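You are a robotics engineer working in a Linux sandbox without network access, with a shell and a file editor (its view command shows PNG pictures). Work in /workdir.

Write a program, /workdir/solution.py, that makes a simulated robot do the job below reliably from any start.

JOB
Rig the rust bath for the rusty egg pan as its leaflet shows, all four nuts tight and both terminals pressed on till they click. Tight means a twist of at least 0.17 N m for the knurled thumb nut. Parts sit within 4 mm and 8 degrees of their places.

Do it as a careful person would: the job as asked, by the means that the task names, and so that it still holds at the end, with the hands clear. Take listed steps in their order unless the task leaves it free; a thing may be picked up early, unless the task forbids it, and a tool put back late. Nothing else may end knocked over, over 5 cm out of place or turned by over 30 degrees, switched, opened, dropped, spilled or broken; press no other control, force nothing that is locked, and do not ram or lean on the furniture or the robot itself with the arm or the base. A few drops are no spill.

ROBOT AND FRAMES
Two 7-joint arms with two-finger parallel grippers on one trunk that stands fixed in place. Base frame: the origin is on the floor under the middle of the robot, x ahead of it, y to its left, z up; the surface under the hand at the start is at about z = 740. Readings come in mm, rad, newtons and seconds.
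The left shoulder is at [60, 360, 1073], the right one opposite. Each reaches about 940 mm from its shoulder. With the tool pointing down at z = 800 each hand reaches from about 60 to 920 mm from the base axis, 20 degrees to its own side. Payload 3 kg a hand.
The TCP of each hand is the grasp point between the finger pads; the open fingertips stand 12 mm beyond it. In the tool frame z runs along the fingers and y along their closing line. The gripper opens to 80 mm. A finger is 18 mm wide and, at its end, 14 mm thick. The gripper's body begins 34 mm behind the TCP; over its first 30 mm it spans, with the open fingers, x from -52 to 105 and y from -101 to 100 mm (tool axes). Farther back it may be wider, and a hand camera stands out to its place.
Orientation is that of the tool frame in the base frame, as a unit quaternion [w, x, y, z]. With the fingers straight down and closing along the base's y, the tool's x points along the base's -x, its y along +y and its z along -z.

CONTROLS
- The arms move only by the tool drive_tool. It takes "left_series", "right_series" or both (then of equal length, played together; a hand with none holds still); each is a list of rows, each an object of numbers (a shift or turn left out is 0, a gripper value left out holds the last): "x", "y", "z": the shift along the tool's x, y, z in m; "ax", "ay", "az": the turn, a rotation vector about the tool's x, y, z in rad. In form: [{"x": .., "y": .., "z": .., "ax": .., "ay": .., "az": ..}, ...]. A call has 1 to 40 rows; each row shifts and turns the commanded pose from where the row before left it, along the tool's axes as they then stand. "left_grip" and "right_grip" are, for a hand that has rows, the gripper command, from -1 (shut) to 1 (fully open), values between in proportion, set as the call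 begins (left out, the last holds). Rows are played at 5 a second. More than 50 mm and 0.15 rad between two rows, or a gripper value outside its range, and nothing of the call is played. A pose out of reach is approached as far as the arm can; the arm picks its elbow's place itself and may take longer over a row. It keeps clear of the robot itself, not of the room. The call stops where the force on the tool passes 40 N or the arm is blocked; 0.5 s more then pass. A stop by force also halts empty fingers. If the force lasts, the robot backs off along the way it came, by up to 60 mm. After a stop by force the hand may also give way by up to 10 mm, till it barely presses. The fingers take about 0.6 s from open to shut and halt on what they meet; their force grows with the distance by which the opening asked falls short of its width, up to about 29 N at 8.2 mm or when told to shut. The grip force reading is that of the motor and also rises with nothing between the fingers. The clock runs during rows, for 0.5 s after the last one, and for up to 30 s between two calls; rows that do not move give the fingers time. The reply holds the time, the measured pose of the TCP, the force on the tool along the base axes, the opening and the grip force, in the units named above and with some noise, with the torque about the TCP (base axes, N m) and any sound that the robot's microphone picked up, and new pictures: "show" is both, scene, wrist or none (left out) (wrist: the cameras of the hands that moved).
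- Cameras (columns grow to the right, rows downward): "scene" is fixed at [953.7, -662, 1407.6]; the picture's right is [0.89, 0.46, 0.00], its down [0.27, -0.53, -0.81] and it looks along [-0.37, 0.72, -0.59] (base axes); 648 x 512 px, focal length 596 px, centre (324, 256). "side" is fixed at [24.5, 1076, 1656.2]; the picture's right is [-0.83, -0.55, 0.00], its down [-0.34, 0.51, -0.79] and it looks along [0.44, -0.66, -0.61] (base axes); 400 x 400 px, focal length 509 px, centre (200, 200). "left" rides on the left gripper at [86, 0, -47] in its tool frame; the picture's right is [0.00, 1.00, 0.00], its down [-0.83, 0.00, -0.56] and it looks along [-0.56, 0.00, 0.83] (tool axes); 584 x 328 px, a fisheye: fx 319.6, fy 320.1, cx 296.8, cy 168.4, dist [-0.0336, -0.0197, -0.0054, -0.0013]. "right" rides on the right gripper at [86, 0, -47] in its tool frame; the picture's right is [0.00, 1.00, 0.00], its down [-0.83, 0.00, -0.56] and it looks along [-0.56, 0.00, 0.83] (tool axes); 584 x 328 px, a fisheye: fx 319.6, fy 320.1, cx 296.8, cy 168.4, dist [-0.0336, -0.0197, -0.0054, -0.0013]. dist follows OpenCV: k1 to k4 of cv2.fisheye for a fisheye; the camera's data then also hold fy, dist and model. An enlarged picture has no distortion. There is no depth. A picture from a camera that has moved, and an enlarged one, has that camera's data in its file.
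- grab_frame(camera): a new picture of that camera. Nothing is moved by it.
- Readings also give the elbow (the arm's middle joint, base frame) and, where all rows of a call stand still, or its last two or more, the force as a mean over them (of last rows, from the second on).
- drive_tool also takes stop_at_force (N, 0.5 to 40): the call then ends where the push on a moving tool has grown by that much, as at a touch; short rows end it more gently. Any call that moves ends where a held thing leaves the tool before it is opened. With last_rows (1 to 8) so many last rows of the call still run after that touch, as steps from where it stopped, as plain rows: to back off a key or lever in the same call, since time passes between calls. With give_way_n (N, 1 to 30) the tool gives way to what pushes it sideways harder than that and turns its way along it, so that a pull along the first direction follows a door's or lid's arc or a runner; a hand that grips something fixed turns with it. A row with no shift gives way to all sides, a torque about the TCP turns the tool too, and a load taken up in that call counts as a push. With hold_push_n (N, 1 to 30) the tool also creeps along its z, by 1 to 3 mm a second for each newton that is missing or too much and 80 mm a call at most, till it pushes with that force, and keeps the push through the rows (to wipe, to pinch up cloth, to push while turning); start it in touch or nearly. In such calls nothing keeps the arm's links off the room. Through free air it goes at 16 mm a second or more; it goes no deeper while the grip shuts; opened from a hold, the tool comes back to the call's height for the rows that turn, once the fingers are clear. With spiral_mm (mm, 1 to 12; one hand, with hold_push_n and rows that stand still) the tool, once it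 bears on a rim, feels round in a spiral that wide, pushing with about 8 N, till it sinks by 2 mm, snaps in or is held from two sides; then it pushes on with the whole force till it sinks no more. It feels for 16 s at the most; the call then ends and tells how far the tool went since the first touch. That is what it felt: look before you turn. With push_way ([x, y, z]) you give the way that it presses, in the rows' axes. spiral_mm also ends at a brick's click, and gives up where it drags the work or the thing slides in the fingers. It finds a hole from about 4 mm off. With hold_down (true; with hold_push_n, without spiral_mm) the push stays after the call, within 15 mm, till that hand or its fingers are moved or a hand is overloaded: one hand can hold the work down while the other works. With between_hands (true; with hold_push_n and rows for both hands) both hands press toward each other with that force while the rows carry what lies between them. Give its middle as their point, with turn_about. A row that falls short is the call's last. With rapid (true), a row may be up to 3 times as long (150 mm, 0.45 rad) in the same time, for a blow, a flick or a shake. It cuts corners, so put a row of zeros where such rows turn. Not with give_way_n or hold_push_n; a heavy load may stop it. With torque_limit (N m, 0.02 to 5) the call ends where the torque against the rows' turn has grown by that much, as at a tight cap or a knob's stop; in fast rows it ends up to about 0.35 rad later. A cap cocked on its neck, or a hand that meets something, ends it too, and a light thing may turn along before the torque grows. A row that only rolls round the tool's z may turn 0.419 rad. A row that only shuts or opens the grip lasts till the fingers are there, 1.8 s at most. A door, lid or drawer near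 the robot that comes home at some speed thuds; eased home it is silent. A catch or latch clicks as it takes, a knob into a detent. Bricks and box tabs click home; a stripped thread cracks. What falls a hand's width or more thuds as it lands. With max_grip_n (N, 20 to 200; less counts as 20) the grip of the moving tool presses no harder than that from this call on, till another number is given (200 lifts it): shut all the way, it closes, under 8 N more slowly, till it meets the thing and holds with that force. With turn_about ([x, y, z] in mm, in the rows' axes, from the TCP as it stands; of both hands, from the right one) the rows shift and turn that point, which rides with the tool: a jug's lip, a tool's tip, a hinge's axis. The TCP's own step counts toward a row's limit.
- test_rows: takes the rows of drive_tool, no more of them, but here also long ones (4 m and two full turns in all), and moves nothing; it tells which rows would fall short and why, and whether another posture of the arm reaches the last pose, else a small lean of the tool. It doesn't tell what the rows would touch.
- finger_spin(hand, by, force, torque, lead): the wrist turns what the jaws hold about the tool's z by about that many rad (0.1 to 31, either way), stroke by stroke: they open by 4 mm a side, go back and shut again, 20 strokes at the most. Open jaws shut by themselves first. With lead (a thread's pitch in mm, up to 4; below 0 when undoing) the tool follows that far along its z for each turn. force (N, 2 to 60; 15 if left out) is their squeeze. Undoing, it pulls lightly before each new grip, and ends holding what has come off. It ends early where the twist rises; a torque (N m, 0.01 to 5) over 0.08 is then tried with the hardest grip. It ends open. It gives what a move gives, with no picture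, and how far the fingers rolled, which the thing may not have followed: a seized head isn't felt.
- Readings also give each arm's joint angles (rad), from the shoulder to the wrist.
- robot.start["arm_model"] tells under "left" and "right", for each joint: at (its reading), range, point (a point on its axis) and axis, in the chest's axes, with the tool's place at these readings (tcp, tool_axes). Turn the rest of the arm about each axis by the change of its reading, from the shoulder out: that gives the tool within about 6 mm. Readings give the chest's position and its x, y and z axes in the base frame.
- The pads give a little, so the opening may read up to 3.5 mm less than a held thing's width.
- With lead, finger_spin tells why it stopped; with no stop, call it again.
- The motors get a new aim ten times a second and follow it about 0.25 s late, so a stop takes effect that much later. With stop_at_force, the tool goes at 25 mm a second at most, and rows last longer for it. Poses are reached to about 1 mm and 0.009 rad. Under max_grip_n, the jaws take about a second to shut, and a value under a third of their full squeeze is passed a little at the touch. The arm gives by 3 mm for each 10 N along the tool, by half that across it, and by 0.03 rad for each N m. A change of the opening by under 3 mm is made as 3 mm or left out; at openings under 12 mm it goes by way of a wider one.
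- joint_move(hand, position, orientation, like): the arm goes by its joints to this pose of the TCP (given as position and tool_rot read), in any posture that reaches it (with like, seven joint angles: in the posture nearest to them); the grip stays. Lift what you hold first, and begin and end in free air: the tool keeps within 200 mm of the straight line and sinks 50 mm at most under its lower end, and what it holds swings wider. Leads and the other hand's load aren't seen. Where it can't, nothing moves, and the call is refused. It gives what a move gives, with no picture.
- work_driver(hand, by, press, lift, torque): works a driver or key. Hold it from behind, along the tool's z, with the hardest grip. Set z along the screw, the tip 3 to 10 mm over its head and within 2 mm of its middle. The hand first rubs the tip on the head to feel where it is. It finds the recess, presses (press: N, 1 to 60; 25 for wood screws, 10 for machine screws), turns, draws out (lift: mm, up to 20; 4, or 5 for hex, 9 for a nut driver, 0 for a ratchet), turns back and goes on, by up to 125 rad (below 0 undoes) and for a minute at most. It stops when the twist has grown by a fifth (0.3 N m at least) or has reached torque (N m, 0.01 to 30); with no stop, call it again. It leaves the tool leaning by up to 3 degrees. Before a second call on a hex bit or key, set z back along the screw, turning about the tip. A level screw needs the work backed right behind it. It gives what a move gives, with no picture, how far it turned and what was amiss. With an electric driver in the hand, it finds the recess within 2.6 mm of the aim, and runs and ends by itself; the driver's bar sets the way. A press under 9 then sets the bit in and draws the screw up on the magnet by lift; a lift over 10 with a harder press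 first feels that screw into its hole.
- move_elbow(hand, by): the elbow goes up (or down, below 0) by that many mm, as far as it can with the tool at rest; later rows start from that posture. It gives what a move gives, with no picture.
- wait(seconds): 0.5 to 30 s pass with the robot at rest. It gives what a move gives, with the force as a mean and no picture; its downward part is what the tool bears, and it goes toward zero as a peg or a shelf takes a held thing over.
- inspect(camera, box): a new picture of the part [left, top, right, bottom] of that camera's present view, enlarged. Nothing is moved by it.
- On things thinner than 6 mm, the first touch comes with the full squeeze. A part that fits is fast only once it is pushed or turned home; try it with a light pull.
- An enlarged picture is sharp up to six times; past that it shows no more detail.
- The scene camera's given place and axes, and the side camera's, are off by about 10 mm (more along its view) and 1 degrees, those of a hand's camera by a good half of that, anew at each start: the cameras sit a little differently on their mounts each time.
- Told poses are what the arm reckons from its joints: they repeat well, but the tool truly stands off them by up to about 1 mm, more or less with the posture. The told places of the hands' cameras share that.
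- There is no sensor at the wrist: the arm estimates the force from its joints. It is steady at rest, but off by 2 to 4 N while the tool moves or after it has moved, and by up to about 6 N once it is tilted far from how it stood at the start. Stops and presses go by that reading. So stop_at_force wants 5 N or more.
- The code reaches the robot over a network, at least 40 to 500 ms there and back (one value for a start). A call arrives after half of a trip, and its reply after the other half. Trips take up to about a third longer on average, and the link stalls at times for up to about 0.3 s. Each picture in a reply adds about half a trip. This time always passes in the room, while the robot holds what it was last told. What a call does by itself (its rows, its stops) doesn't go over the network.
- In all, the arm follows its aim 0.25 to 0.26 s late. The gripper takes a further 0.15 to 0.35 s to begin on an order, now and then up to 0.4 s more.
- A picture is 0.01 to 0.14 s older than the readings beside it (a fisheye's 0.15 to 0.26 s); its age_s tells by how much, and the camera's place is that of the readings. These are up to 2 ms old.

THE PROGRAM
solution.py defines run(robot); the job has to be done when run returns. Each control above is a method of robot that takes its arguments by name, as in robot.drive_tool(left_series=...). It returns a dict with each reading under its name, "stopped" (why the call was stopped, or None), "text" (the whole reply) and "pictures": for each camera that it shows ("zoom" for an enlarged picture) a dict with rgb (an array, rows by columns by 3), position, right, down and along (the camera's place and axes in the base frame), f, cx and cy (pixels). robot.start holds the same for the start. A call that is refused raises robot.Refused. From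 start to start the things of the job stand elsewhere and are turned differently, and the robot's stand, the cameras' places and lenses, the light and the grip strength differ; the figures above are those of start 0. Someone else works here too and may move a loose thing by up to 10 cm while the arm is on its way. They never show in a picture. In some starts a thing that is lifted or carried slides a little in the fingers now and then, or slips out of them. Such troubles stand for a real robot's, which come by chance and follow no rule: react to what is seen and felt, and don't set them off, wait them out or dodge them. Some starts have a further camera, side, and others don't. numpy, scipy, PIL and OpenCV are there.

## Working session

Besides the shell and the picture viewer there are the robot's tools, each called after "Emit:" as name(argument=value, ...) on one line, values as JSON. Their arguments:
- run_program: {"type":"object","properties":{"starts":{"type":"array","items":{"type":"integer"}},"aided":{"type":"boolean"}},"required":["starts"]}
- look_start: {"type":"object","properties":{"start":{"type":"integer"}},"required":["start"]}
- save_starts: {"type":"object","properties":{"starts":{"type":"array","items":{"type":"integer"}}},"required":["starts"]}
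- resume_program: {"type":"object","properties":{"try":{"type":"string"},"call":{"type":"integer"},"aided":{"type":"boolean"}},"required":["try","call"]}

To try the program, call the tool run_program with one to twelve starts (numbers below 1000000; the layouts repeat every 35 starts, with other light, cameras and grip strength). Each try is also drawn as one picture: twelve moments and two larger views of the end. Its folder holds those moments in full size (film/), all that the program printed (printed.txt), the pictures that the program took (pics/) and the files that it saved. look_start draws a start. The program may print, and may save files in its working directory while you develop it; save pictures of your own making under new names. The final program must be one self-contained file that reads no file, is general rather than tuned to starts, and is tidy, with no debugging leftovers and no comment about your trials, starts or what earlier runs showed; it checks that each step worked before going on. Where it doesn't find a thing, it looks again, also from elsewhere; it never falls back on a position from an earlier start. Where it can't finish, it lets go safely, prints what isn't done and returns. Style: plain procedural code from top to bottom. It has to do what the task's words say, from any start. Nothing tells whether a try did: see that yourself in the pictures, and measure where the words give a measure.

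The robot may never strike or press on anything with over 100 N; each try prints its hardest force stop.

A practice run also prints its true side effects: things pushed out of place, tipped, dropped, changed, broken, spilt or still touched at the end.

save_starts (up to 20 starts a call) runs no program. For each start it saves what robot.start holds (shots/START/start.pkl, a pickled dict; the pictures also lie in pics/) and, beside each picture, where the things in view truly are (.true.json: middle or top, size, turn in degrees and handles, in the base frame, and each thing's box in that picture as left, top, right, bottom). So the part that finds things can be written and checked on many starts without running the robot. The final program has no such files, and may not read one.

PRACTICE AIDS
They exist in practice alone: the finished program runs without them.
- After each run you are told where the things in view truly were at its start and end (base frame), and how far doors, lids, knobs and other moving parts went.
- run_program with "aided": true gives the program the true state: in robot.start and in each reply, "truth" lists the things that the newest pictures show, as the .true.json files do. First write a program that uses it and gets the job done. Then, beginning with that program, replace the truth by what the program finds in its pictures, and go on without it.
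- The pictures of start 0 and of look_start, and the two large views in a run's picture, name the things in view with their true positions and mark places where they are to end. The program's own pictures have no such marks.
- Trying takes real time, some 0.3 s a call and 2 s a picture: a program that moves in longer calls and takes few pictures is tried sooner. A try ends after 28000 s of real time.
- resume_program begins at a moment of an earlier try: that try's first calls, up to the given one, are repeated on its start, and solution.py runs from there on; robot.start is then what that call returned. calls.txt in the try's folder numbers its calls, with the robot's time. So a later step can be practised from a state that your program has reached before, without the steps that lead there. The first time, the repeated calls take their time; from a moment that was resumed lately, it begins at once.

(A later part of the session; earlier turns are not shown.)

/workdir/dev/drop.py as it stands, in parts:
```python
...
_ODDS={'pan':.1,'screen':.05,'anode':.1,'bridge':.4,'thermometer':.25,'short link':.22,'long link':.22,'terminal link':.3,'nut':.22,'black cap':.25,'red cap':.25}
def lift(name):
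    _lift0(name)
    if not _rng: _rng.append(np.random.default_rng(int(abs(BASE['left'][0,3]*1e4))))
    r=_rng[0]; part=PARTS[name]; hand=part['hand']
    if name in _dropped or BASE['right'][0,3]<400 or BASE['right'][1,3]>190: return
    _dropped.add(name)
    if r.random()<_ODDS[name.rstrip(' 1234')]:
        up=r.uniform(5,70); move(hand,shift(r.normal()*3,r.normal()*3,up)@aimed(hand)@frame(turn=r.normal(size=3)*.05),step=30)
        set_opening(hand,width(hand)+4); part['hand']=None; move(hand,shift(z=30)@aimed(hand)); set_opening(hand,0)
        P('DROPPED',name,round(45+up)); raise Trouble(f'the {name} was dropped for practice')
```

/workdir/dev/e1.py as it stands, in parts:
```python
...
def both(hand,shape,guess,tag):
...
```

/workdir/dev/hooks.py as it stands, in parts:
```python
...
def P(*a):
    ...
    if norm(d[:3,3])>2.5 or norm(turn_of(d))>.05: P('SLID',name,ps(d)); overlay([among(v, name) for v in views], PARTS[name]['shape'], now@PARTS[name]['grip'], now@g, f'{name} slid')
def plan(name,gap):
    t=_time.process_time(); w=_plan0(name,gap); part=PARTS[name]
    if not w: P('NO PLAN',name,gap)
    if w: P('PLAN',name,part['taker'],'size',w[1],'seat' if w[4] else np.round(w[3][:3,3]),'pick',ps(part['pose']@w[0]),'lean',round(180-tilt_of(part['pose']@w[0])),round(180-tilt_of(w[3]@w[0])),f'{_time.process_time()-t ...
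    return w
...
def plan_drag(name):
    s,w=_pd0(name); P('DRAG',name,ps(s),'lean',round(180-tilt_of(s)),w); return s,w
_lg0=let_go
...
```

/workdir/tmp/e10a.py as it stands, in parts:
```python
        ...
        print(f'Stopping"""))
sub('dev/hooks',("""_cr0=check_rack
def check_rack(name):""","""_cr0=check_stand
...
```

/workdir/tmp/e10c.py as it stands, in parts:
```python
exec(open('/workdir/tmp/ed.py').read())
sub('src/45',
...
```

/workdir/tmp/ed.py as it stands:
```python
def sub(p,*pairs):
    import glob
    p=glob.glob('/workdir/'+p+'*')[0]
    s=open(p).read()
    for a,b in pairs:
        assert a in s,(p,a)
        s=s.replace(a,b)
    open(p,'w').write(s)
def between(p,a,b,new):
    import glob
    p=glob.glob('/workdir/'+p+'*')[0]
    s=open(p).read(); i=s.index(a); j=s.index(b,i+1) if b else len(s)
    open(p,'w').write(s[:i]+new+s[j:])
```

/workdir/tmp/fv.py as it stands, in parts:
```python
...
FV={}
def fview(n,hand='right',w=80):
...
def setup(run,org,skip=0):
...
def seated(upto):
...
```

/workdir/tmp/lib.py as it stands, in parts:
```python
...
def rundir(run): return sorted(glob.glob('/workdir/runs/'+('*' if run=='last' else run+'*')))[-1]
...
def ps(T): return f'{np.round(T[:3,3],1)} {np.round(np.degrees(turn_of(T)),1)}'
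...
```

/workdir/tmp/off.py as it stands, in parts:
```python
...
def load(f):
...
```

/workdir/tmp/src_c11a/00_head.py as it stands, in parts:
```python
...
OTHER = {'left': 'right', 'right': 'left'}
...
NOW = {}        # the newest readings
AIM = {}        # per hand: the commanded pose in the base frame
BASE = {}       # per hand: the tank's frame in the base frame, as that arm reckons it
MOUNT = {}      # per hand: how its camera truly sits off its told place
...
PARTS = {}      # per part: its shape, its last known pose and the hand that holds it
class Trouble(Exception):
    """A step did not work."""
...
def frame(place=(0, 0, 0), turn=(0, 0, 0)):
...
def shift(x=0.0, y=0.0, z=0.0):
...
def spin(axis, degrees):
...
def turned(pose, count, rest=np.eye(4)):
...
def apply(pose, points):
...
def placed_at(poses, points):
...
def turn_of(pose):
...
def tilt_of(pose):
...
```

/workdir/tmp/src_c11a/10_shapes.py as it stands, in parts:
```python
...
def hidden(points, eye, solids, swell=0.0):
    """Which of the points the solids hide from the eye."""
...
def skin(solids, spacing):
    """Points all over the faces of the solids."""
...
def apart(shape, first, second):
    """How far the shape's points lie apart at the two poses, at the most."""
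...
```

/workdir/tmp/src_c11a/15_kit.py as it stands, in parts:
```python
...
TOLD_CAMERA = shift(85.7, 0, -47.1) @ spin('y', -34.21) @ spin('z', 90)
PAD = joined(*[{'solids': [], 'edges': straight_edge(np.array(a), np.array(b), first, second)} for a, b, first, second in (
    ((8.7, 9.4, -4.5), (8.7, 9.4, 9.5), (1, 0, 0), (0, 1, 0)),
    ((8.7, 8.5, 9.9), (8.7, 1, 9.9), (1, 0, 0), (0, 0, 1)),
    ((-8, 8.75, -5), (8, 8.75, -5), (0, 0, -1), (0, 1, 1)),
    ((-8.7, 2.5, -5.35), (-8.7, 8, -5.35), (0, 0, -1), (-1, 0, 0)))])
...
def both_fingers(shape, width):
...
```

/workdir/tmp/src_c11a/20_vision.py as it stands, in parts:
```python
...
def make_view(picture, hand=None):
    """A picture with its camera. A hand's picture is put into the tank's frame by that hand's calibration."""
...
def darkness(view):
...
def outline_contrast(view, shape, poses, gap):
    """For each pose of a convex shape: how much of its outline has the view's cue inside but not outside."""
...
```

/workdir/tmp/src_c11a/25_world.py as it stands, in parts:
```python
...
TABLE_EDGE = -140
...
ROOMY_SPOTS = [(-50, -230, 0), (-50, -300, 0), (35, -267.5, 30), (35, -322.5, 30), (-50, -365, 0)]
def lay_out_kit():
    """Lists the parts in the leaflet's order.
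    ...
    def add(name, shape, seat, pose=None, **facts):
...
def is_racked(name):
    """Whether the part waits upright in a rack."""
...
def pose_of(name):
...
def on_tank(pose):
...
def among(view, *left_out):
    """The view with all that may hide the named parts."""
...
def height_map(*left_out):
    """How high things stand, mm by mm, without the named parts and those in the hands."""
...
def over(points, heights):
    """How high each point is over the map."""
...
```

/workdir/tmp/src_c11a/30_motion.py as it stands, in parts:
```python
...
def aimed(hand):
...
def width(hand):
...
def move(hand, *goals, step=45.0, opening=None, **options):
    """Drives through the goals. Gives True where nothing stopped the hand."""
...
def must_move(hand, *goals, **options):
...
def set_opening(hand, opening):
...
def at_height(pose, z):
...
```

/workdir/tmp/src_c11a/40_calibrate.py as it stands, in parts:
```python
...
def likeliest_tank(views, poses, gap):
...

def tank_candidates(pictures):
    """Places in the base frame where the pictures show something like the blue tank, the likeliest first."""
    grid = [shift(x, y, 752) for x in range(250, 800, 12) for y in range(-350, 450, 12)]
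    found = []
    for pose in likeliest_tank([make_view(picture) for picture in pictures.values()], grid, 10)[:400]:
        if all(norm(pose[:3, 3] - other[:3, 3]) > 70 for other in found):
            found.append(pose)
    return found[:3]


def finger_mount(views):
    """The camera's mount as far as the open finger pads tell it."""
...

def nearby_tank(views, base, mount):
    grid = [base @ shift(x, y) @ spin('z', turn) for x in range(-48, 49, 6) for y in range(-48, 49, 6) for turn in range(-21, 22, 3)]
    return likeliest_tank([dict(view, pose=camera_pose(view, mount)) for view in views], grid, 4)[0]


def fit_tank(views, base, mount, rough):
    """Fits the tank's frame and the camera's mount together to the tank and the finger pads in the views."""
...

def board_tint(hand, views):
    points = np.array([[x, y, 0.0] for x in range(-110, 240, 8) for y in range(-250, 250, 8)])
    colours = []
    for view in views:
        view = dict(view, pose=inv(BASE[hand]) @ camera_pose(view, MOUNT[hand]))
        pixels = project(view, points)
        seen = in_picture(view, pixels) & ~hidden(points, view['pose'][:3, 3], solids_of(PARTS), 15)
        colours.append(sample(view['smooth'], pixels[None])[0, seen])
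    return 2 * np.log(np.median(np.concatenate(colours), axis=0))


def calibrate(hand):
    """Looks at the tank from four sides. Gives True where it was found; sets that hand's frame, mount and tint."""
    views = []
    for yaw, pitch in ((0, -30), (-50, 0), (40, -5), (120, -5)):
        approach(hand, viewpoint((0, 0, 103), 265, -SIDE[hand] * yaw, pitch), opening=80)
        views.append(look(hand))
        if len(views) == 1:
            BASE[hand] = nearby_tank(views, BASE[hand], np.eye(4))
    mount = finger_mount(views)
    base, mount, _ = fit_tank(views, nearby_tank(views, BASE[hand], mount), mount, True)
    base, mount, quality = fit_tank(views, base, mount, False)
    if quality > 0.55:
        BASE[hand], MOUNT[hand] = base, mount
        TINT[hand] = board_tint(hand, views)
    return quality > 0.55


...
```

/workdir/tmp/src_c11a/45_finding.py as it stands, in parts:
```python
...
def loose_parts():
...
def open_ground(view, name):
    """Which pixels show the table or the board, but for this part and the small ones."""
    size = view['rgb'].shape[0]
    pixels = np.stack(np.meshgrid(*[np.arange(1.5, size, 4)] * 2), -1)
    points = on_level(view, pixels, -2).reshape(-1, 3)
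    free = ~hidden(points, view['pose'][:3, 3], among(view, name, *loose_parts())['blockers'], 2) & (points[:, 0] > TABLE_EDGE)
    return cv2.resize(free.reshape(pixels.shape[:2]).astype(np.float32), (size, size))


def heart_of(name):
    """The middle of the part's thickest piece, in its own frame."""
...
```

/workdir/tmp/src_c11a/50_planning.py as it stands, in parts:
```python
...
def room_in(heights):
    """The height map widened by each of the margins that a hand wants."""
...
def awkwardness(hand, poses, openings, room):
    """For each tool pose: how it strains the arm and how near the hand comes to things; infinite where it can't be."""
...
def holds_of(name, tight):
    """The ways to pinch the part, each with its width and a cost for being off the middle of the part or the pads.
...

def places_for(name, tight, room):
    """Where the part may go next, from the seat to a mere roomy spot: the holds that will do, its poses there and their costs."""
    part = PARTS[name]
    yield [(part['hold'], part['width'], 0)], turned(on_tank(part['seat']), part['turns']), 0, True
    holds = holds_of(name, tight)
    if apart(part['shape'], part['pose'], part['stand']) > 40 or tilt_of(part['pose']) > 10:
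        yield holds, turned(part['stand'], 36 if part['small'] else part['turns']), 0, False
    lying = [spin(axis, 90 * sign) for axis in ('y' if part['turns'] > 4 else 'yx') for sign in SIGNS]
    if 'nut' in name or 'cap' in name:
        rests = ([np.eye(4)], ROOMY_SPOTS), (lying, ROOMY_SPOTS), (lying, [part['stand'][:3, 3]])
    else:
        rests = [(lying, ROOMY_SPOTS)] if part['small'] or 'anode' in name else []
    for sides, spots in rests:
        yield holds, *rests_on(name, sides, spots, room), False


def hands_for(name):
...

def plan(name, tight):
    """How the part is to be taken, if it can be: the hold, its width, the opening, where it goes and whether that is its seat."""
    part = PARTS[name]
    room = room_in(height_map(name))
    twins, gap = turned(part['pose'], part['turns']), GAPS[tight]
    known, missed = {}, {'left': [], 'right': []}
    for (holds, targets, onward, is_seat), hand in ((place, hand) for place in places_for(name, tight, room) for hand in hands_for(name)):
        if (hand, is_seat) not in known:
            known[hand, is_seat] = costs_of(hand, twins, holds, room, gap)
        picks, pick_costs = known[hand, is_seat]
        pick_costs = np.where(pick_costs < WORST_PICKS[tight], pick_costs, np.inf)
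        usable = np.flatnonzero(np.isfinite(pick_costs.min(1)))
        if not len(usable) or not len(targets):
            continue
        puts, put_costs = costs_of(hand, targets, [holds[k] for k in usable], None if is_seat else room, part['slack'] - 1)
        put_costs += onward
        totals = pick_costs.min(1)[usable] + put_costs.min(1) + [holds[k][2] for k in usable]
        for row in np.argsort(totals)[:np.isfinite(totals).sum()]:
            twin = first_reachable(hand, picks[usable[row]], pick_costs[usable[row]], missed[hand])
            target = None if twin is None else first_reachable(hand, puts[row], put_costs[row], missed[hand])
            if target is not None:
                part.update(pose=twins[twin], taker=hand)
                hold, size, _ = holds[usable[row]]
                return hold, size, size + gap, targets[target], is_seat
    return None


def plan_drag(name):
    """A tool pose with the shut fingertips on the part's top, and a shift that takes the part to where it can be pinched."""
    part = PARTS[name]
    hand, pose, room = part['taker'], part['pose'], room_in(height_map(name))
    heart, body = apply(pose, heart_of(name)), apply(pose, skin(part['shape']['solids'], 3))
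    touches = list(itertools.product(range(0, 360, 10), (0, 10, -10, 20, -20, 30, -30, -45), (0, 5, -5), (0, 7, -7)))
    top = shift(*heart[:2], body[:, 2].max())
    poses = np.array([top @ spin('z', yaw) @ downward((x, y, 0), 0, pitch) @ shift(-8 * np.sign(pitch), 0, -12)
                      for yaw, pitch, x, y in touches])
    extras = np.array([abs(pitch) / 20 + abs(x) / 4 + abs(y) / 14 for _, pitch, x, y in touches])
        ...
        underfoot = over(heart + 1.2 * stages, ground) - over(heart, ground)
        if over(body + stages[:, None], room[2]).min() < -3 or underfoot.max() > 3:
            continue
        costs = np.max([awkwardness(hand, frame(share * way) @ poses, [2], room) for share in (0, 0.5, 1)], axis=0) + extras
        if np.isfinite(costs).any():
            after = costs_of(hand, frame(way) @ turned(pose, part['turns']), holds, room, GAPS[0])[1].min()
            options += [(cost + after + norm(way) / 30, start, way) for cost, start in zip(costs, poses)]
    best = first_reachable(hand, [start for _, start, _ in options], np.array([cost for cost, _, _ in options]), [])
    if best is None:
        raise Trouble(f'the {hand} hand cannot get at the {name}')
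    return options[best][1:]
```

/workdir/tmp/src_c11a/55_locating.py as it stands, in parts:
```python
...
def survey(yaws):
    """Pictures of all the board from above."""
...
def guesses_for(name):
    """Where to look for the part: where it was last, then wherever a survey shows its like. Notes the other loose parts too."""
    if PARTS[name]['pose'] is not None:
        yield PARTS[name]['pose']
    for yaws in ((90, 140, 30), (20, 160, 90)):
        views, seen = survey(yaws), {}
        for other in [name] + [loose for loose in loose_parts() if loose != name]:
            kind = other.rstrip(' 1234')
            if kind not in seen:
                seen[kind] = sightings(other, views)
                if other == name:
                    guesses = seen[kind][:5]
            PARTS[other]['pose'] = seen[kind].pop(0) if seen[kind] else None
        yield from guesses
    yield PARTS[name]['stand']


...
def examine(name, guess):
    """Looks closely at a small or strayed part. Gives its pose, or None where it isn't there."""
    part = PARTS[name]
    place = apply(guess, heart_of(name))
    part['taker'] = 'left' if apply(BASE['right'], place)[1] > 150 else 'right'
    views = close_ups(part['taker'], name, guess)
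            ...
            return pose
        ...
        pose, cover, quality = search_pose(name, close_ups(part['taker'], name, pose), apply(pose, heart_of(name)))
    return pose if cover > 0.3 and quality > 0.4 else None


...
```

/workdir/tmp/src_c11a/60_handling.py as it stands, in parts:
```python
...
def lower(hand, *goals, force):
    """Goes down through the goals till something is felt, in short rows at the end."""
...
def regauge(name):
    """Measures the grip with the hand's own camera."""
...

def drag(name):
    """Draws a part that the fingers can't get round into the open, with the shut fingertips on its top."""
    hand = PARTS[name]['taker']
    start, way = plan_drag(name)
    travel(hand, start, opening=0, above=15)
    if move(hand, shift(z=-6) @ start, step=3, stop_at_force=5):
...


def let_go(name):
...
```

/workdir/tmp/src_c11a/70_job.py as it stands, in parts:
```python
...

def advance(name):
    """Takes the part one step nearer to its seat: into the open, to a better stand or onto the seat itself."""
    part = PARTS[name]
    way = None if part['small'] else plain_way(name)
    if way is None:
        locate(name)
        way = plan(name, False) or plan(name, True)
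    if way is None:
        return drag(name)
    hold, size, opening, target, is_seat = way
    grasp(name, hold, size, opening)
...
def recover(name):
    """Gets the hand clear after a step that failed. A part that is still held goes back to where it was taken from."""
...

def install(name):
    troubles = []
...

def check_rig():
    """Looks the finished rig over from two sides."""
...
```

```bash
cd /workdir && cat > tmp/t11d.py <<'EOF'
exec(open('/workdir/tmp/fv.py').read())
ns=setup('034_start220',(560,55),4); print(MOUNT['left'][:3,3],MOUNT['right'][:3,3])
for n in ns[:26]:
    p=json.load(open(FV['d']+f'/pics/{n:03d}_zoom.json')); print(n,np.round(np.array(p['position'])-[560,55,752]),p['f'],end=' | ')
EOF
python3 tmp/t11d.py; python3 tmp/pv.py 034_start220 8 0.25 1 70
```

```text
[4.88 5.07 4.11] [4.83 5.09 4.14]
4 [ -7.   2. 367.] 444.4 | 6 [ -89. -117.  322.] 444.4 | 9 [-93.  80. 334.] 444.4 | 11 [ 72. 109. 334.] 444.4 | 15 [ 71.  28. 370.] 444.4 | 18 [ -18. -124.  321.] 444.4 | 20 [-20.  74. 335.] 444.4 | 23 [144. 103. 333.] 444.4 | 28 [ -6.  73. 366.] 444.4 | 32 [-95. -81. 323.] 444.4 | 35 [-88. 115. 334.] 444.4 | 37 [ 77. 135. 334.] 444.4 | 41 [-19.   2. 367.] 444.4 | 44 [-96. 109. 321.] 444.4 | 46 [-100.  -88.  334.] 444.4 | 49 [  64. -117.  334.] 444.4 | 55 [  44. -226.  299.] 498.7 | 58 [  53. -225.  250.] 444.4 | 64 [-86.  -1. 302.] 444.4 | 65 [-147.  313.  389.] 914.8 | 70 [-86.  -1. 228.] 444.4 | 71 [-147.  313.  389.] 971.1 | 75 [-86.  -1. 286.] 444.4 | 76 [-147.  313.  389.] 983.6 | 82 [ 27.   1. 326.] 493.1 | 85 [147. 134. 199.] 444.4 | [4, 6, 9, 11, 15, 18, 20, 23, 28, 32, 35, 37, 41, 44, 46, 49, 55, 58, 64, 65, 70]
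```

View /workdir/tmp/a.png

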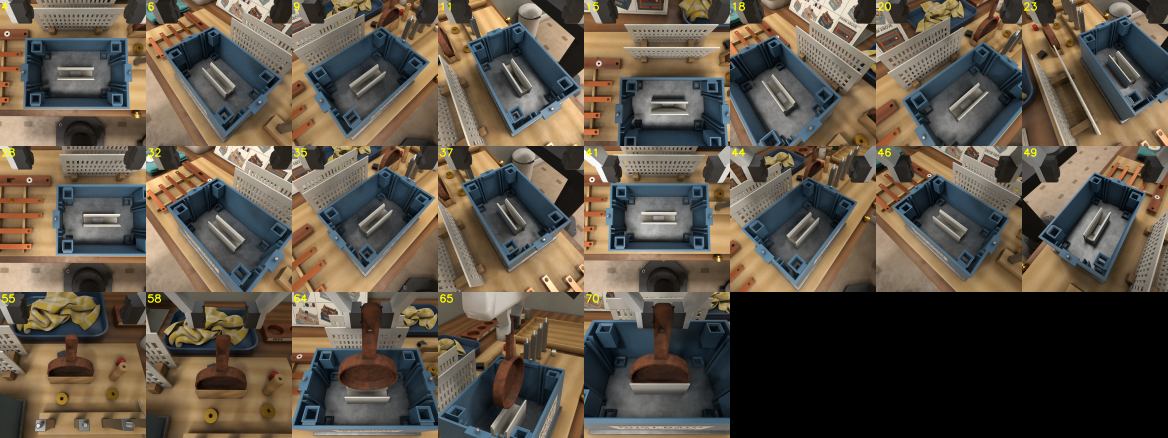

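```bash
cd /workdir && rm runs/034_start220/cal.pkl; sed -i 's/(560,55),4)/(560,55),8)/' tmp/t11b.py; python3 - <<'EOF'
import glob,json,os,collections
c=collections.defaultdict(list)
for d in sorted(glob.glob('/workdir/runs/02[7-9]_*')+glob.glob('/workdir/runs/03*')):
    fs=sorted(glob.glob(d+'/pics/*_zoom.json'),key=lambda f:int(os.path.basename(f).split('_')[0]))
    k=0
    for f in fs:
        if abs(json.load(open(f))['f']-json.load(open(fs[0]))['f'])>3: break
        k+=1
    c[k].append(os.path.basename(d))
for k,v in sorted(c.items()): print(k,len(v),v if len(v)<9 else '')
EOF
cat > tmp/t11e.py <<'EOF'
exec(open('/workdir/tmp/fv.py').read())
FV['d']=rundir('034_start220'); lay_out_kit()
for h in OTHER: BASE[h]=shift(560,55,752); MOUNT[h]=np.eye(4)
rng=np.random.default_rng(1)
for k in ((4,6,9,11),(15,18,20,23)):
  for t in range(4):
    views=[fview(n,'left') for n in k]
    if t:
        for v in views: v['told_tool']=v['told_tool']@frame(turn=rng.normal(size=3)*0.0007); v['told'][:3,3]=apply(v['told_tool'],TOLD_CAMERA[:3,3])
    b0=shift(*([560,55]+rng.uniform(-6,6,2)*(t>0)),752)
    m=finger_mount(views); b=nearby_tank(views,b0,m); b1,m1,q1=fit_tank(views,b,m,True); b2,m2,q=fit_tank(views,b1,m1,False)
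    print(k[0],m[:3,3],b[:2,3],round(np.degrees(turn_of(b))[2]),'->',b1[:3,3],m1[:3,3],np.degrees(turn_of(m1)),round(q1,2),'->',b2[:3,3],m2[:3,3],round(q,2))
EOF
python3 tmp/t11e.py
```

```text
0 27 
8 43 
11 3 ['032_start102', '033_start201', '034_start215']
16 1 ['034_start220']
24 1 ['031_start81']
4 [5.5 4.  4. ] [554.  55.] 0 -> [558.16  56.49 750.88] [4.89 5.06 4.12] [-0.1   0.41 -0.21] 0.9 -> [558.23  56.4  751.11] [4.95 5.05 4.05] 0.79
4 [5.5 4.  4. ] [557.64  54.44] 0 -> [558.13  56.48 750.86] [4.87 5.02 4.1 ] [-0.11  0.41 -0.2 ] 0.91 -> [558.21  56.42 751.13] [4.97 5.   4.01] 0.78
4 [-8.  11.5 11.5] [567.93  66.64] 0 -> [564.92  68.57 749.03] [-4.98 10.66 10.94] [-0.63  0.65 -0.3 ] 0.58 -> [564.58  68.23 749.78] [-4.54 10.43 10.71] 0.35
4 [-5.  11.5 10. ] [561.12  64.12] 3 -> [559.74  62.88 752.25] [-4.04  9.94  9.55] [0.88 0.32 0.08] 0.59 -> [559.49  62.45 751.57] [-4.64 10.23  9.79] 0.38
15 [5.5 4.  4. ] [560.  61.] -3 -> [558.85  55.83 751.42] [4.86 5.08 4.12] [-0.06  0.25 -0.19] 0.89 -> [558.78  55.88 751.43] [4.88 5.07 4.11] 0.88
15 [5.5 4.  4. ] [558.52  60.66] -3 -> [558.88  55.75 751.41] [4.85 5.08 4.16] [-0.05  0.24 -0.18] 0.87 -> [558.77  55.85 751.42] [4.88 5.06 4.15] 0.88
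15 [5.5 4.  4. ] [558.74  60.07] 0 -> [558.85  55.89 751.41] [4.85 5.07 4.11] [-0.08  0.25 -0.15] 0.89 -> [558.79  55.94 751.43] [4.85 5.09 4.11] 0.89
15 [5.5 4.  4. ] [557.91  56.97] 0 -> [558.87  55.86 751.4 ] [4.84 5.08 4.1 ] [-0.07  0.25 -0.16] 0.87 -> [558.8   55.91 751.4 ] [4.83 5.1  4.11] 0.88
```

```bash
cd /workdir && python3 tmp/t11b.py
```

```text
left 0.8283462592307402 [558.54  56.01 751.03]
right 0.7489282080237133 [560.13  54.54 752.02]
[ 156.53 -353.72   10.9 ] [ 0.38 -0.92  0.  ] 0.6990400756211683 0.7037245852585005
[ 179.46 -357.31    9.38] [-0. -0.  1.] 0.8228051731472024 0.784688995215311
red False None 8.7
red True None 12.4
no red False (25.6, array([ 140., -335.,   72.]), 20.000002558093115) 1.2
no red True (25.6, array([ 140., -335.,   72.]), 25.15914078712254) 5.3
cap False (19, array([-58. ,   0. , 154.5]), 0.0)
cap True (19, array([-58. ,   0. , 154.5]), 0.0)
```

```bash
cd /workdir && python3 - <<'EOF'
exec(open('/workdir/tmp/ed.py').read())
# calibration: several mount guesses
between('src/40','def tank_candidates','def nearby_tank','''def spaced_out(poses, spacing):
    """The poses without those that lie near an earlier one."""
    found = []
    for pose in poses:
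        if all(norm(pose[:3, 3] - other[:3, 3]) > spacing for other in found):
            found.append(pose)
    return found


def tank_candidates(pictures):
    """Places in the base frame where the pictures show something like the blue tank, the likeliest first."""
    grid = [shift(x, y, 752) for x in range(250, 800, 12) for y in range(-350, 450, 12)]
    return spaced_out(likeliest_tank([make_view(picture) for picture in pictures.values()], grid, 10)[:400], 70)[:3]


def finger_mounts(views):
    """How the camera may sit on its mount as far as the open finger pads tell it, the likeliest first."""
    offsets = np.array([shift(*xyz) for xyz in itertools.product(np.arange(-16, 16, 1.5), repeat=3)])
    scores = sum(outline_contrast(dict(view, cue=darkness(view), pose=view['told']), both_fingers(PAD, 80),
                                  view['told_tool'] @ offsets, 1.0) for view in views)
    return spaced_out(inv(offsets[np.argsort(-scores)[:1500]]), 7)[:5]


''')
sub('src/40',('''    mount = finger_mount(views)
    base, mount, _ = fit_tank(views, nearby_tank(views, BASE[hand], mount), mount, True)
    base, mount, quality = fit_tank(views, base, mount, False)
''','''    base, mount, quality = best_calibration(views, BASE[hand])
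'''),('''def board_tint(''','''def best_calibration(views, near):
    """The tank's frame, the camera's mount and the quality of their fit."""
    rough = [fit_tank(views, nearby_tank(views, near, mount), mount, True) for mount in finger_mounts(views)]
    return max((fit_tank(views, base, mount, False) for base, mount, _ in rough), key=lambda fit: fit[2])


def board_tint('''))
# survey on the racks, acceptance
sub('src/45',('''    """Which pixels show the table or the board, but for this part and the small ones."""''',
 '''    """Which pixels show the table, the board or what else the view counts as ground, but for this part and the small ones."""'''),
 ('''    free = ~hidden(points, view['pose'][:3, 3], among(view, name, *loose_parts())['blockers'], 2) & (points[:, 0] > TABLE_EDGE)
''','''    blockers = among(view, name, *loose_parts(), *view.get('ground', ()))['blockers']
    free = ~hidden(points, view['pose'][:3, 3], blockers, 2) & (points[:, 0] > TABLE_EDGE)
'''))
sub('src/55',('''    for yaws in ((90, 140, 30), (20, 160, 90)):
        views, seen = survey(yaws), {}
''','''    for yaws, ground in (((90, 140, 30), []), ((20, 160, 90), ['racks'])):
        views, seen = [dict(view, ground=ground) for view in survey(yaws)], {}
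'''),
("    return pose if cover > 0.3 and quality > 0.4 else None","    return pose if quality > 0.4 and cover > np.clip(0.9 - quality, 0.15, 0.3) else None"))
# making room
sub('src/50',('''def places_for(name, tight, room):
    """Where the part may go next, from the seat to a mere roomy spot: the holds that will do, its poses there and their costs."""
    part = PARTS[name]
    yield [(part['hold'], part['width'], 0)], turned(on_tank(part['seat']), part['turns']), 0, True
    holds = holds_of(name, tight)
    if apart(part['shape'], part['pose'], part['stand']) > 40 or tilt_of(part['pose']) > 10:
''','''def places_for(name, tight, aside, room):
    """Where the part may go next, from the seat to a mere roomy spot: the holds that will do, its poses there and their costs.

    A part that is only to go aside gets neither its seat nor its stand.
    """
    part = PARTS[name]
    if not aside:
        yield [(part['hold'], part['width'], 0)], turned(on_tank(part['seat']), part['turns']), 0, True
    holds = holds_of(name, tight)
    if not aside and (apart(part['shape'], part['pose'], part['stand']) > 40 or tilt_of(part['pose']) > 10):
'''),
('''        rests = ([np.eye(4)], ROOMY_SPOTS), (lying, ROOMY_SPOTS), (lying, [part['stand'][:3, 3]])
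''','''        rests = [([np.eye(4)], ROOMY_SPOTS), (lying, ROOMY_SPOTS)] + ([] if aside else [(lying, [part['stand'][:3, 3]])])
'''),
('def plan(name, tight):','def plan(name, tight, aside):'),
('''    for (holds, targets, onward, is_seat), hand in ((place, hand) for place in places_for(name, tight, room) for hand in hands_for(name)):
''','''    choices = ((place, hand) for place in places_for(name, tight, aside, room) for hand in hands_for(name))
    for (holds, targets, onward, is_seat), hand in choices:
'''),
('''    """A tool pose with the shut fingertips on the part's top, and a shift that takes the part to where it can be pinched."""''',
 '''    """A tool pose with the shut fingertips on the part's top and a shift that takes it to where it can be pinched, or None."""'''),
('''    if best is None:
        raise Trouble(f'the {hand} hand cannot get at the {name}')
    return options[best][1:]''','''    return None if best is None else options[best][1:]'''))
sub('src/60',('''def drag(name):
    """Draws a part that the fingers can't get round into the open, with the shut fingertips on its top."""
    hand = PARTS[name]['taker']
    start, way = plan_drag(name)
''','''def drag(name, start, way):
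    """Draws a part that the fingers can't get round into the open, with the shut fingertips on its top."""
    hand = PARTS[name]['taker']
'''))
between('src/60','def lift(name)','def drag(','''def way_up(name):
    """The tool's goals for lifting the held part: out of a rack the way it leans, and from the table's edge in over the board."""
    part = PARTS[name]
    hand, pose = part['hand'], part['pose']
    start = aimed(hand)
    if part['small'] and apply(pose, heart_of(name))[0] < TABLE_EDGE + 50:
        room, body = room_in(height_map()), skin(part['shape']['solids'], 4)
        for inward in (75, 50, 25):
            shifts = np.array([shift(inward * t, 0, 22 + 23 * t) for t in np.linspace(0, 1, 6)])
            costs = awkwardness(hand, shifts @ start, [part['size']], room)
            if costs.max() < costs[0] + 1.5 and over(placed_at(shifts @ pose, body), room[5]).min() > 3:
                return [shifts[0] @ start, shifts[-1] @ start]
    up = pose[:3, 2] if tilt_of(pose) < (40 if is_racked(name) else 10) else np.array([0, 0, 1])
    return [frame(45 * up) @ start]


def lift(name):
    """Lifts the part. Where it slides far in the fingers, it is set back."""
    part = PARTS[name]
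    hand, taken = part['hand'], part['grip']
    start, goals = aimed(hand), way_up(name)
    must_move(hand, *goals, step=15)
    # One camera sees too little of a large part; its grip is measured over the tank, with both.
    if part['small']:
        regauge(name)
    if abs(width(hand) - part['size']) > 2.5 or norm((part['grip'] @ inv(taken))[:3, 3]) > 12:
        lower(hand, shift(z=-3) @ (start if len(goals) == 1 else at_height(goals[-1], start[2, 3])), force=7)
        let_go(name)
        raise Trouble(f'the {name} slid in the fingers')


''')
sub('src/70',('''def advance(name):
    """Takes the part one step nearer to its seat: into the open, to a better stand or onto the seat itself."""
''','''def free_up(name, aside):
    """Draws a part that the fingers can't get round into the open, or else takes a loose neighbour out of its way."""
    pull = plan_drag(name)
    if pull:
        return drag(name, *pull)
    body = apply(PARTS[name]['pose'], skin(PARTS[name]['shape']['solids'], 5))
    gaps = {other: norm(body - apply(PARTS[other]['pose'], heart_of(other)), axis=1).min()
            for other in loose_parts() if other != name and PARTS[other]['pose'] is not None}
    for other in [] if aside else sorted(gaps, key=gaps.get):
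        if gaps[other] < 80 and attempt(other, aside=True) is None:
            return
    raise Trouble(f'the fingers cannot get at the {name}')


def advance(name, aside):
    """Takes the part one step on: into the open, to a better stand, onto its seat or merely aside."""
'''),
('way = plan(name, False) or plan(name, True)','way = plan(name, False, aside) or plan(name, True, aside)'),
('        return drag(name)\n','        return free_up(name, aside)\n'))
between('src/70','def install(name)','def check_rig','''def attempt(name, aside=False):
    """Tries one step with the part. Gives what went wrong, or None."""
    try:
        advance(name, aside)
    except Trouble as trouble:
        print(f'Trying again: {trouble}.')
        recover(name)
        return str(trouble)
    return None


def install(name):
    troubles = []
    for _ in range(20):
        troubles.append(attempt(name))
        if PARTS[name]['done']:
            return
        if troubles[-1] and troubles.count(troubles[-1]) > 5:
            break
    raise Trouble(f'the {name} could not be fitted')


''')
sub('dev/hooks',('''def plan(name,gap):
    t=_time.process_time(); w=_plan0(name,gap);''','''def plan(name,gap,aside):
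    t=_time.process_time(); w=_plan0(name,gap,aside);'''),
("    s,w=_pd0(name); P('DRAG',name,ps(s),'lean',round(180-tilt_of(s)),w); return s,w","    r=_pd0(name); P('DRAG',name,r and (ps(r[0]),round(180-tilt_of(r[0])),r[1])); return r\n_wu0=way_up\ndef way_up(name):\n    g=_wu0(name)\n    if PARTS[name]['small'] and apply(PARTS[name]['pose'],heart_of(name))[0]<TABLE_EDGE+50: P('EDGE',name,*[ps(x) for x in g])\n    return g\n_bc0=best_calibration\ndef best_calibration(v,n):\n    r=_bc0(v,n); P('CAL',ps(r[0]),ps(r[1]),r[2]); return r"),
('''def advance(name):
    P('--- advance',name,'t',NOW['time_s'])
    try: _adv0(name)''','''def advance(name,aside):
    P('--- advance',name,'ASIDE'*aside,'t',NOW['time_s'])
    try: _adv0(name,aside)'''))
sub('tmp/fv.py',('''m=finger_mount(views)
        b,m,_=fit_tank(views,nearby_tank(views,BASE[h],m),m,True); b,m,q=fit_tank(views,b,m,False)''','b,m,q=best_calibration(views,BASE[h])'))
EOF
cat > tmp/t11e.py <<'EOF'
exec(open('/workdir/tmp/fv.py').read())
lay_out_kit(); rng=np.random.default_rng(1)
for run,org,hand,sl in (('034_start220',(560,55),'left',slice(0,4)),('031_start81',(560,55),'left',slice(0,4)),('031_start81',(560,55),'right',slice(4,8))):
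  FV['d']=d=rundir(run); ns=sorted(int(os.path.basename(f).split('_')[0]) for f in glob.glob(d+'/pics/*_zoom.png'))
  for h in OTHER: BASE[h]=shift(*org,752); MOUNT[h]=np.eye(4)
  for t in range(4):
    views=[fview(n,hand) for n in ns[sl]]
    for v in views: v['told_tool']=v['told_tool']@frame(turn=rng.normal(size=3)*0.0007); v['told'][:3,3]=apply(v['told_tool'],TOLD_CAMERA[:3,3])
    t0=time.time(); b,m,q=best_calibration(views,shift(*(np.array(org)+rng.uniform(-6,6,2)),752))
    print(run,hand,*[x[:3,3] for x in finger_mounts(views)],'->',b[:3,3],m[:3,3],round(q,2),round(time.time()-t0))
EOF
python3 tmp/t11e.py; cat dev/drop.py dev/tail.py
```

```text
034_start220 left [5.5 4.  4. ] [-8.  13.  11.5] [-15.5  16.   16. ] [-2.  10.   8.5] [13.  -0.5 -0.5] -> [558.25  56.42 751.11] [4.98 5.04 4.09] 0.79 8
034_start220 left [-8.  11.5 11.5] [4.  5.5 4. ] [-15.5  16.   16. ] [-0.5  8.5  8.5] [11.5  1.   1. ] -> [558.27  56.49 751.12] [5.   5.01 4.  ] 0.78 8
034_start220 left [5.5 4.  4. ] [-8.  11.5 11.5] [-15.5  16.   16. ] [-0.5  8.5  8.5] [13.  -0.5 -0.5] -> [558.15  56.48 751.18] [5.06 5.01 3.98] 0.77 8
034_start220 left [5.5 4.  4. ] [-8.  11.5 11.5] [-15.5  16.   16. ] [-0.5  8.5  8.5] [13.  -0.5 -0.5] -> [558.2   56.43 751.17] [5.02 5.   4.04] 0.77 8
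031_start81 left [-15.5   8.5  14.5] [-5.   1.   8.5] [-11.    4.   11.5] [ 10. -11.  -2.] [-0.5 -2.   4. ] -> [560.38  54.13 752.02] [-6.2   0.95  9.47] 0.78 8
031_start81 left [-15.5   8.5  14.5] [-5.   1.   8.5] [-11.    4.   11.5] [ 10. -11.  -2.] [-0.5 -2.   4. ] -> [560.34  54.15 752.  ] [-6.21  0.94  9.48] 0.77 8
031_start81 left [-15.5   8.5  14.5] [-5.   1.   8.5] [-11.    4.   11.5] [ 10. -11.  -2.] [ 2.5 -3.5  4. ] -> [560.28  54.2  751.8 ] [-6.35  1.06  9.66] 0.76 8
031_start81 left [-15.5   8.5  14.5] [-5.   1.   8.5] [-11.    4.   11.5] [ 10. -11.  -2.] [-0.5 -2.   4. ] -> [560.31  54.14 751.95] [-6.27  0.97  9.55] 0.75 8
031_start81 right [-5.   1.   8.5] [-15.5   8.5  14.5] [-14.   -6.5  14.5] [-11.    4.   11.5] [1. 4. 4.] -> [560.57  53.61 751.71] [-6.41  0.65  9.63] 0.78 8
031_start81 right [-5.   1.   8.5] [-15.5   8.5  14.5] [-14.   -6.5  14.5] [-11.    4.   11.5] [1. 4. 4.] -> [560.52  53.5  751.67] [-6.45  0.63  9.67] 0.78 8
031_start81 right [-5.   1.   8.5] [-15.5   8.5  14.5] [-14.   -6.5  14.5] [-11.    4.   11.5] [1.  4.  5.5] -> [560.53  53.55 751.68] [-6.42  0.65  9.69] 0.78 8
031_start81 right [-5.   1.   8.5] [-15.5   8.5  14.5] [-14.   -6.5  14.5] [-11.    4.   11.5] [ 1.  -3.5  4. ] -> [560.51  53.45 751.67] [-6.46  0.58  9.61] 0.78 8
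# practice only: lets parts fall to exercise the recoveries
_lift0=lift; _dropped=set(); _rng=[]
_ODDS={'pan':.1,'screen':.05,'anode':.1,'bridge':.4,'thermometer':.25,'short link':.22,'long link':.22,'terminal link':.3,'nut':.22,'black cap':.25,'red cap':.25}
def lift(name):
    _lift0(name)
    if not _rng: _rng.append(np.random.default_rng(int(abs(BASE['left'][0,3]*1e4))))
    r=_rng[0]; part=PARTS[name]; hand=part['hand']
    if name in _dropped or BASE['right'][0,3]<400 or BASE['right'][1,3]>190: return
    _dropped.add(name)
    if r.random()<_ODDS[name.rstrip(' 1234')]:
        up=r.uniform(5,70); move(hand,shift(r.normal()*3,r.normal()*3,up)@aimed(hand)@frame(turn=r.normal(size=3)*.05),step=30)
        set_opening(hand,width(hand)+4); part['hand']=None; move(hand,shift(z=30)@aimed(hand)); set_opening(hand,0)
        P('DROPPED',name,round(45+up)); raise Trouble(f'the {name} was dropped for practice')


_run0 = run
def run(robot):
    t0 = _time.process_time()
    try:
        _run0(robot)
    except Exception:
        P(_tb.format_exc()); print(_tb.format_exc()[-300:])
    finally:
        P('end; cpu', round(_time.process_time() - t0, 1), 't', NOW.get('time_s'))
        _pk.dump(_LOG, open('log.pkl', 'wb'))
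```

```bash
cd /workdir && cat > tmp/t11f.py <<'EOF'
exec(open('/workdir/tmp/fv.py').read())
def reachable(hand,*goals): return True
def park(h): pass
setup('034_start220',(560,55),8); seated('nut 3')
T,R=pickle.load(open('/workdir/tmp/w220.pkl','rb')); PARTS['nut 3']['pose']=T; PARTS['red cap']['pose']=R; PARTS['nut 4']['pose']=shift(95,-324,0)
print('drag',plan_drag('nut 3'))
w=plan('red cap',False,True); print('aside',w and (w[1],w[3][:3,3],tilt_of(w[3]),w[4]))
PARTS['red cap']['pose']=w[3]; w=plan('nut 3',False,False); print('then',w and (w[1],w[3][:3,3]))
rng=np.random.default_rng(0)
for k in range(14):
    lay_out_kit(); name='nut 3' if k<10 else 'black cap'; seated(name); org=rng.uniform((460,5),(560,205))
    for h in BASE: BASE[h]=shift(*org,752)
    y=rng.uniform(-400,250); side=spin('z',rng.choice([90,-90]))@spin('x',90) if k<10 else spin('z',rng.choice([0,90,180]))@spin('y',90)
    body=skin(PARTS[name]['shape']['solids'],3); T=side@frame(-heart_of(name)); T=shift(-128,y,-12-apply(T,body)[:,2].min())@T
    p=PARTS[name]; p.update(pose=T,taker='left' if org[1]+y>150 else 'right')
    w=plan(name,False,False) or plan(name,True,False)
    if not w: print(name,round(y),'no plan'); continue
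    h=p['taker']; AIM[h]=BASE[h]@p['pose']@w[0]; p.update(hand=h,size=w[1],grip=inv(w[0]))
    g=way_up(name); print(name,round(y),h,'lean',round(180-tilt_of(aimed(h))),*[(x-aimed(h))[:3,3] for x in g])
EOF
cat > tmp/t11g.py <<'EOF'
exec(open('/workdir/tmp/fv.py').read())
lay_out_kit()
for d in sorted(glob.glob('/workdir/runs/03[34]_*')):
  if '220' in d: continue
  FV['d']=d; ns=sorted(int(os.path.basename(f).split('_')[0]) for f in glob.glob(d+'/pics/*_zoom.png')); row=[]
  p=json.load(open(d+f'/pics/{ns[0]:03d}_zoom.json')); org=np.array(p['position'])+265*np.array(p['along'])
  for hand,sl in (('left',slice(0,4)),('right',slice(4,8))):
    for h in OTHER: BASE[h]=shift(*org[:2],752); MOUNT[h]=np.eye(4)
    views=[fview(n,hand) for n in ns[sl]]
    rough=[fit_tank(views,nearby_tank(views,BASE[hand],m),m,True) for m in finger_mounts(views)]
    fits=[fit_tank(views,b,m,False) for b,m,_ in rough]; best=max(fits,key=lambda f:f[2])
    wrong=[f[2] for f in fits if norm((f[1]-best[1])[:3,3])>1.5]
    row.append(f"{np.round(best[0][:3,3])} q{best[2]:.2f} other{max(wrong+[0]):.2f} n{5-len(wrong)}")
  print(d[-3:],*row,flush=True)
EOF
export OMP_NUM_THREADS=1; python3 tmp/t11g.py > tmp/g.txt 2>&1 & python3 tmp/t11f.py; wait; cat tmp/g.txt
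```

```text
drag None
aside (19, array([  35. , -322.5,   30. ]), 0.0, False)
then (25.6, array([ 140., -335.,   72.]))
nut 3 -373 right lean 40 [ 0.  0. 22.] [75.  0. 45.]
nut 3 -6 left lean 10 [ 0.  0. 45.]
nut 3 208 left lean 10 [ 0.  0. 45.]
nut 3 -378 right lean 0 [ 0.  0. 22.] [75.  0. 45.]
nut 3 161 right lean 14 [ 0.  0. 45.]
nut 3 -382 right lean 0 [ 0.  0. 22.] [75.  0. 45.]
nut 3 21 left lean 10 [ 0.  0. 45.]
nut 3 238 left lean 10 [ 0.  0. 22.] [75.  0. 45.]
nut 3 47 left lean 10 [ 0.  0. 45.]
nut 3 -59 right lean 10 [ 0.  0. 45.]
black cap 178 right lean 0 [ 0.  0. 45.]
black cap -191 right lean 20 [ 0.  0. 22.] [25.  0. 45.]
black cap -145 right lean 0 [ 0.  0. 45.]
black cap -345 right lean 0 [ 0.  0. 22.] [75.  0. 45.]
200 [458. 105. 751.] q0.80 other0.35 n3 [459. 106. 752.] q0.91 other0.35 n3
201 [459.  54. 751.] q0.94 other0.00 n5 [460.  55. 752.] q0.88 other0.44 n4
202 [460.  56. 751.] q0.85 other0.43 n1 [460.  56. 752.] q0.91 other0.30 n4
203 [461. 105. 752.] q0.87 other0.41 n2 [461. 105. 752.] q0.89 other0.45 n3
204 [561.  55. 752.] q0.90 other0.34 n2 [560.  55. 752.] q0.89 other0.31 n4
205 [561. 204. 752.] q0.84 other0.28 n4 [561. 205. 752.] q0.82 other0.35 n3
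206 [459.  54. 752.] q0.92 other0.30 n3 [460.  55. 753.] q0.84 other0.39 n3
207 [510. 104. 752.] q0.87 other0.33 n4 [511. 105. 751.] q0.76 other0.62 n2
208 [510. 206. 751.] q0.87 other0.42 n3 [510. 206. 752.] q0.89 other0.34 n3
209 [561.  55. 752.] q0.80 other0.39 n3 [560.  56. 752.] q0.85 other0.00 n5
210 [560. 105. 752.] q0.92 other0.28 n4 [560. 105. 752.] q0.89 other0.32 n3
211 [459. 156. 752.] q0.90 other0.43 n1 [460. 156. 752.] q0.86 other0.27 n3
212 [508. 105. 752.] q0.89 other0.00 n5 [509. 105. 752.] q0.91 other0.41 n4
213 [511. 155. 752.] q0.90 other0.29 n3 [511. 155. 752.] q0.79 other0.27 n3
214 [459.  55. 751.] q0.85 other0.33 n3 [459.  55. 751.] q0.84 other0.29 n3
215 [509. 156. 752.] q0.84 other0.32 n3 [509. 156. 753.] q0.68 other0.34 n3
216 [460. 154. 752.] q0.87 other0.00 n5 [460. 155. 752.] q0.90 other0.35 n3
217 [459. 156. 751.] q0.90 other0.38 n2 [460. 155. 752.] q0.83 other0.36 n2
218 [510.   5. 752.] q0.89 other0.35 n4 [510.   5. 752.] q0.75 other0.33 n4
219 [461. 106. 752.] q0.89 other0.32 n2 [460. 105. 752.] q0.86 other0.45 n3
221 [560.  56. 752.] q0.93 other0.31 n3 [560.  55. 752.] q0.88 other0.34 n3
222 [510. 155. 752.] q0.85 other0.41 n2 [509. 155. 752.] q0.87 other0.27 n4
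223 [511.   6. 752.] q0.92 other0.33 n3 [510.   6. 752.] q0.87 other0.33 n3
```

```bash
cd /workdir && cat > dev/drop2.py <<'EOF'
# practice only: lets small parts fall to exercise the recoveries
_lift0=lift; _dropped=set(); _rng=[]
_ODDS={'thermometer':.15,'nut':.35,'black cap':.25,'red cap':.25}
def lift(name):
    _lift0(name)
    if not _rng: _rng.append(np.random.default_rng(int(abs(BASE['left'][0,3]*1e4))))
    r=_rng[0]; part=PARTS[name]; hand=part['hand']
    if name in _dropped or any(norm(BASE['right'][:2,3]-o)<15 for o in ((510,155),(560,55))): return
    if r.random()<_ODDS.get(name.rstrip(' 1234'),0):
        _dropped.add(name)
        up=r.uniform(0,50); move(hand,shift(r.normal()*3,r.normal()*3,up)@aimed(hand)@frame(turn=r.normal(size=3)*.05),step=30)
        P('DROPPED',name,ps(pose_of(name)))
        set_opening(hand,width(hand)+4); part['hand']=None; move(hand,shift(z=30)@aimed(hand)); set_opening(hand,0)
        raise Trouble(f'the {name} was dropped for practice')
EOF
./build.py dev drop2.py ovq=0.3 ovs=0; cp -r src tmp/src_c11b
```

```text
(no output)
```

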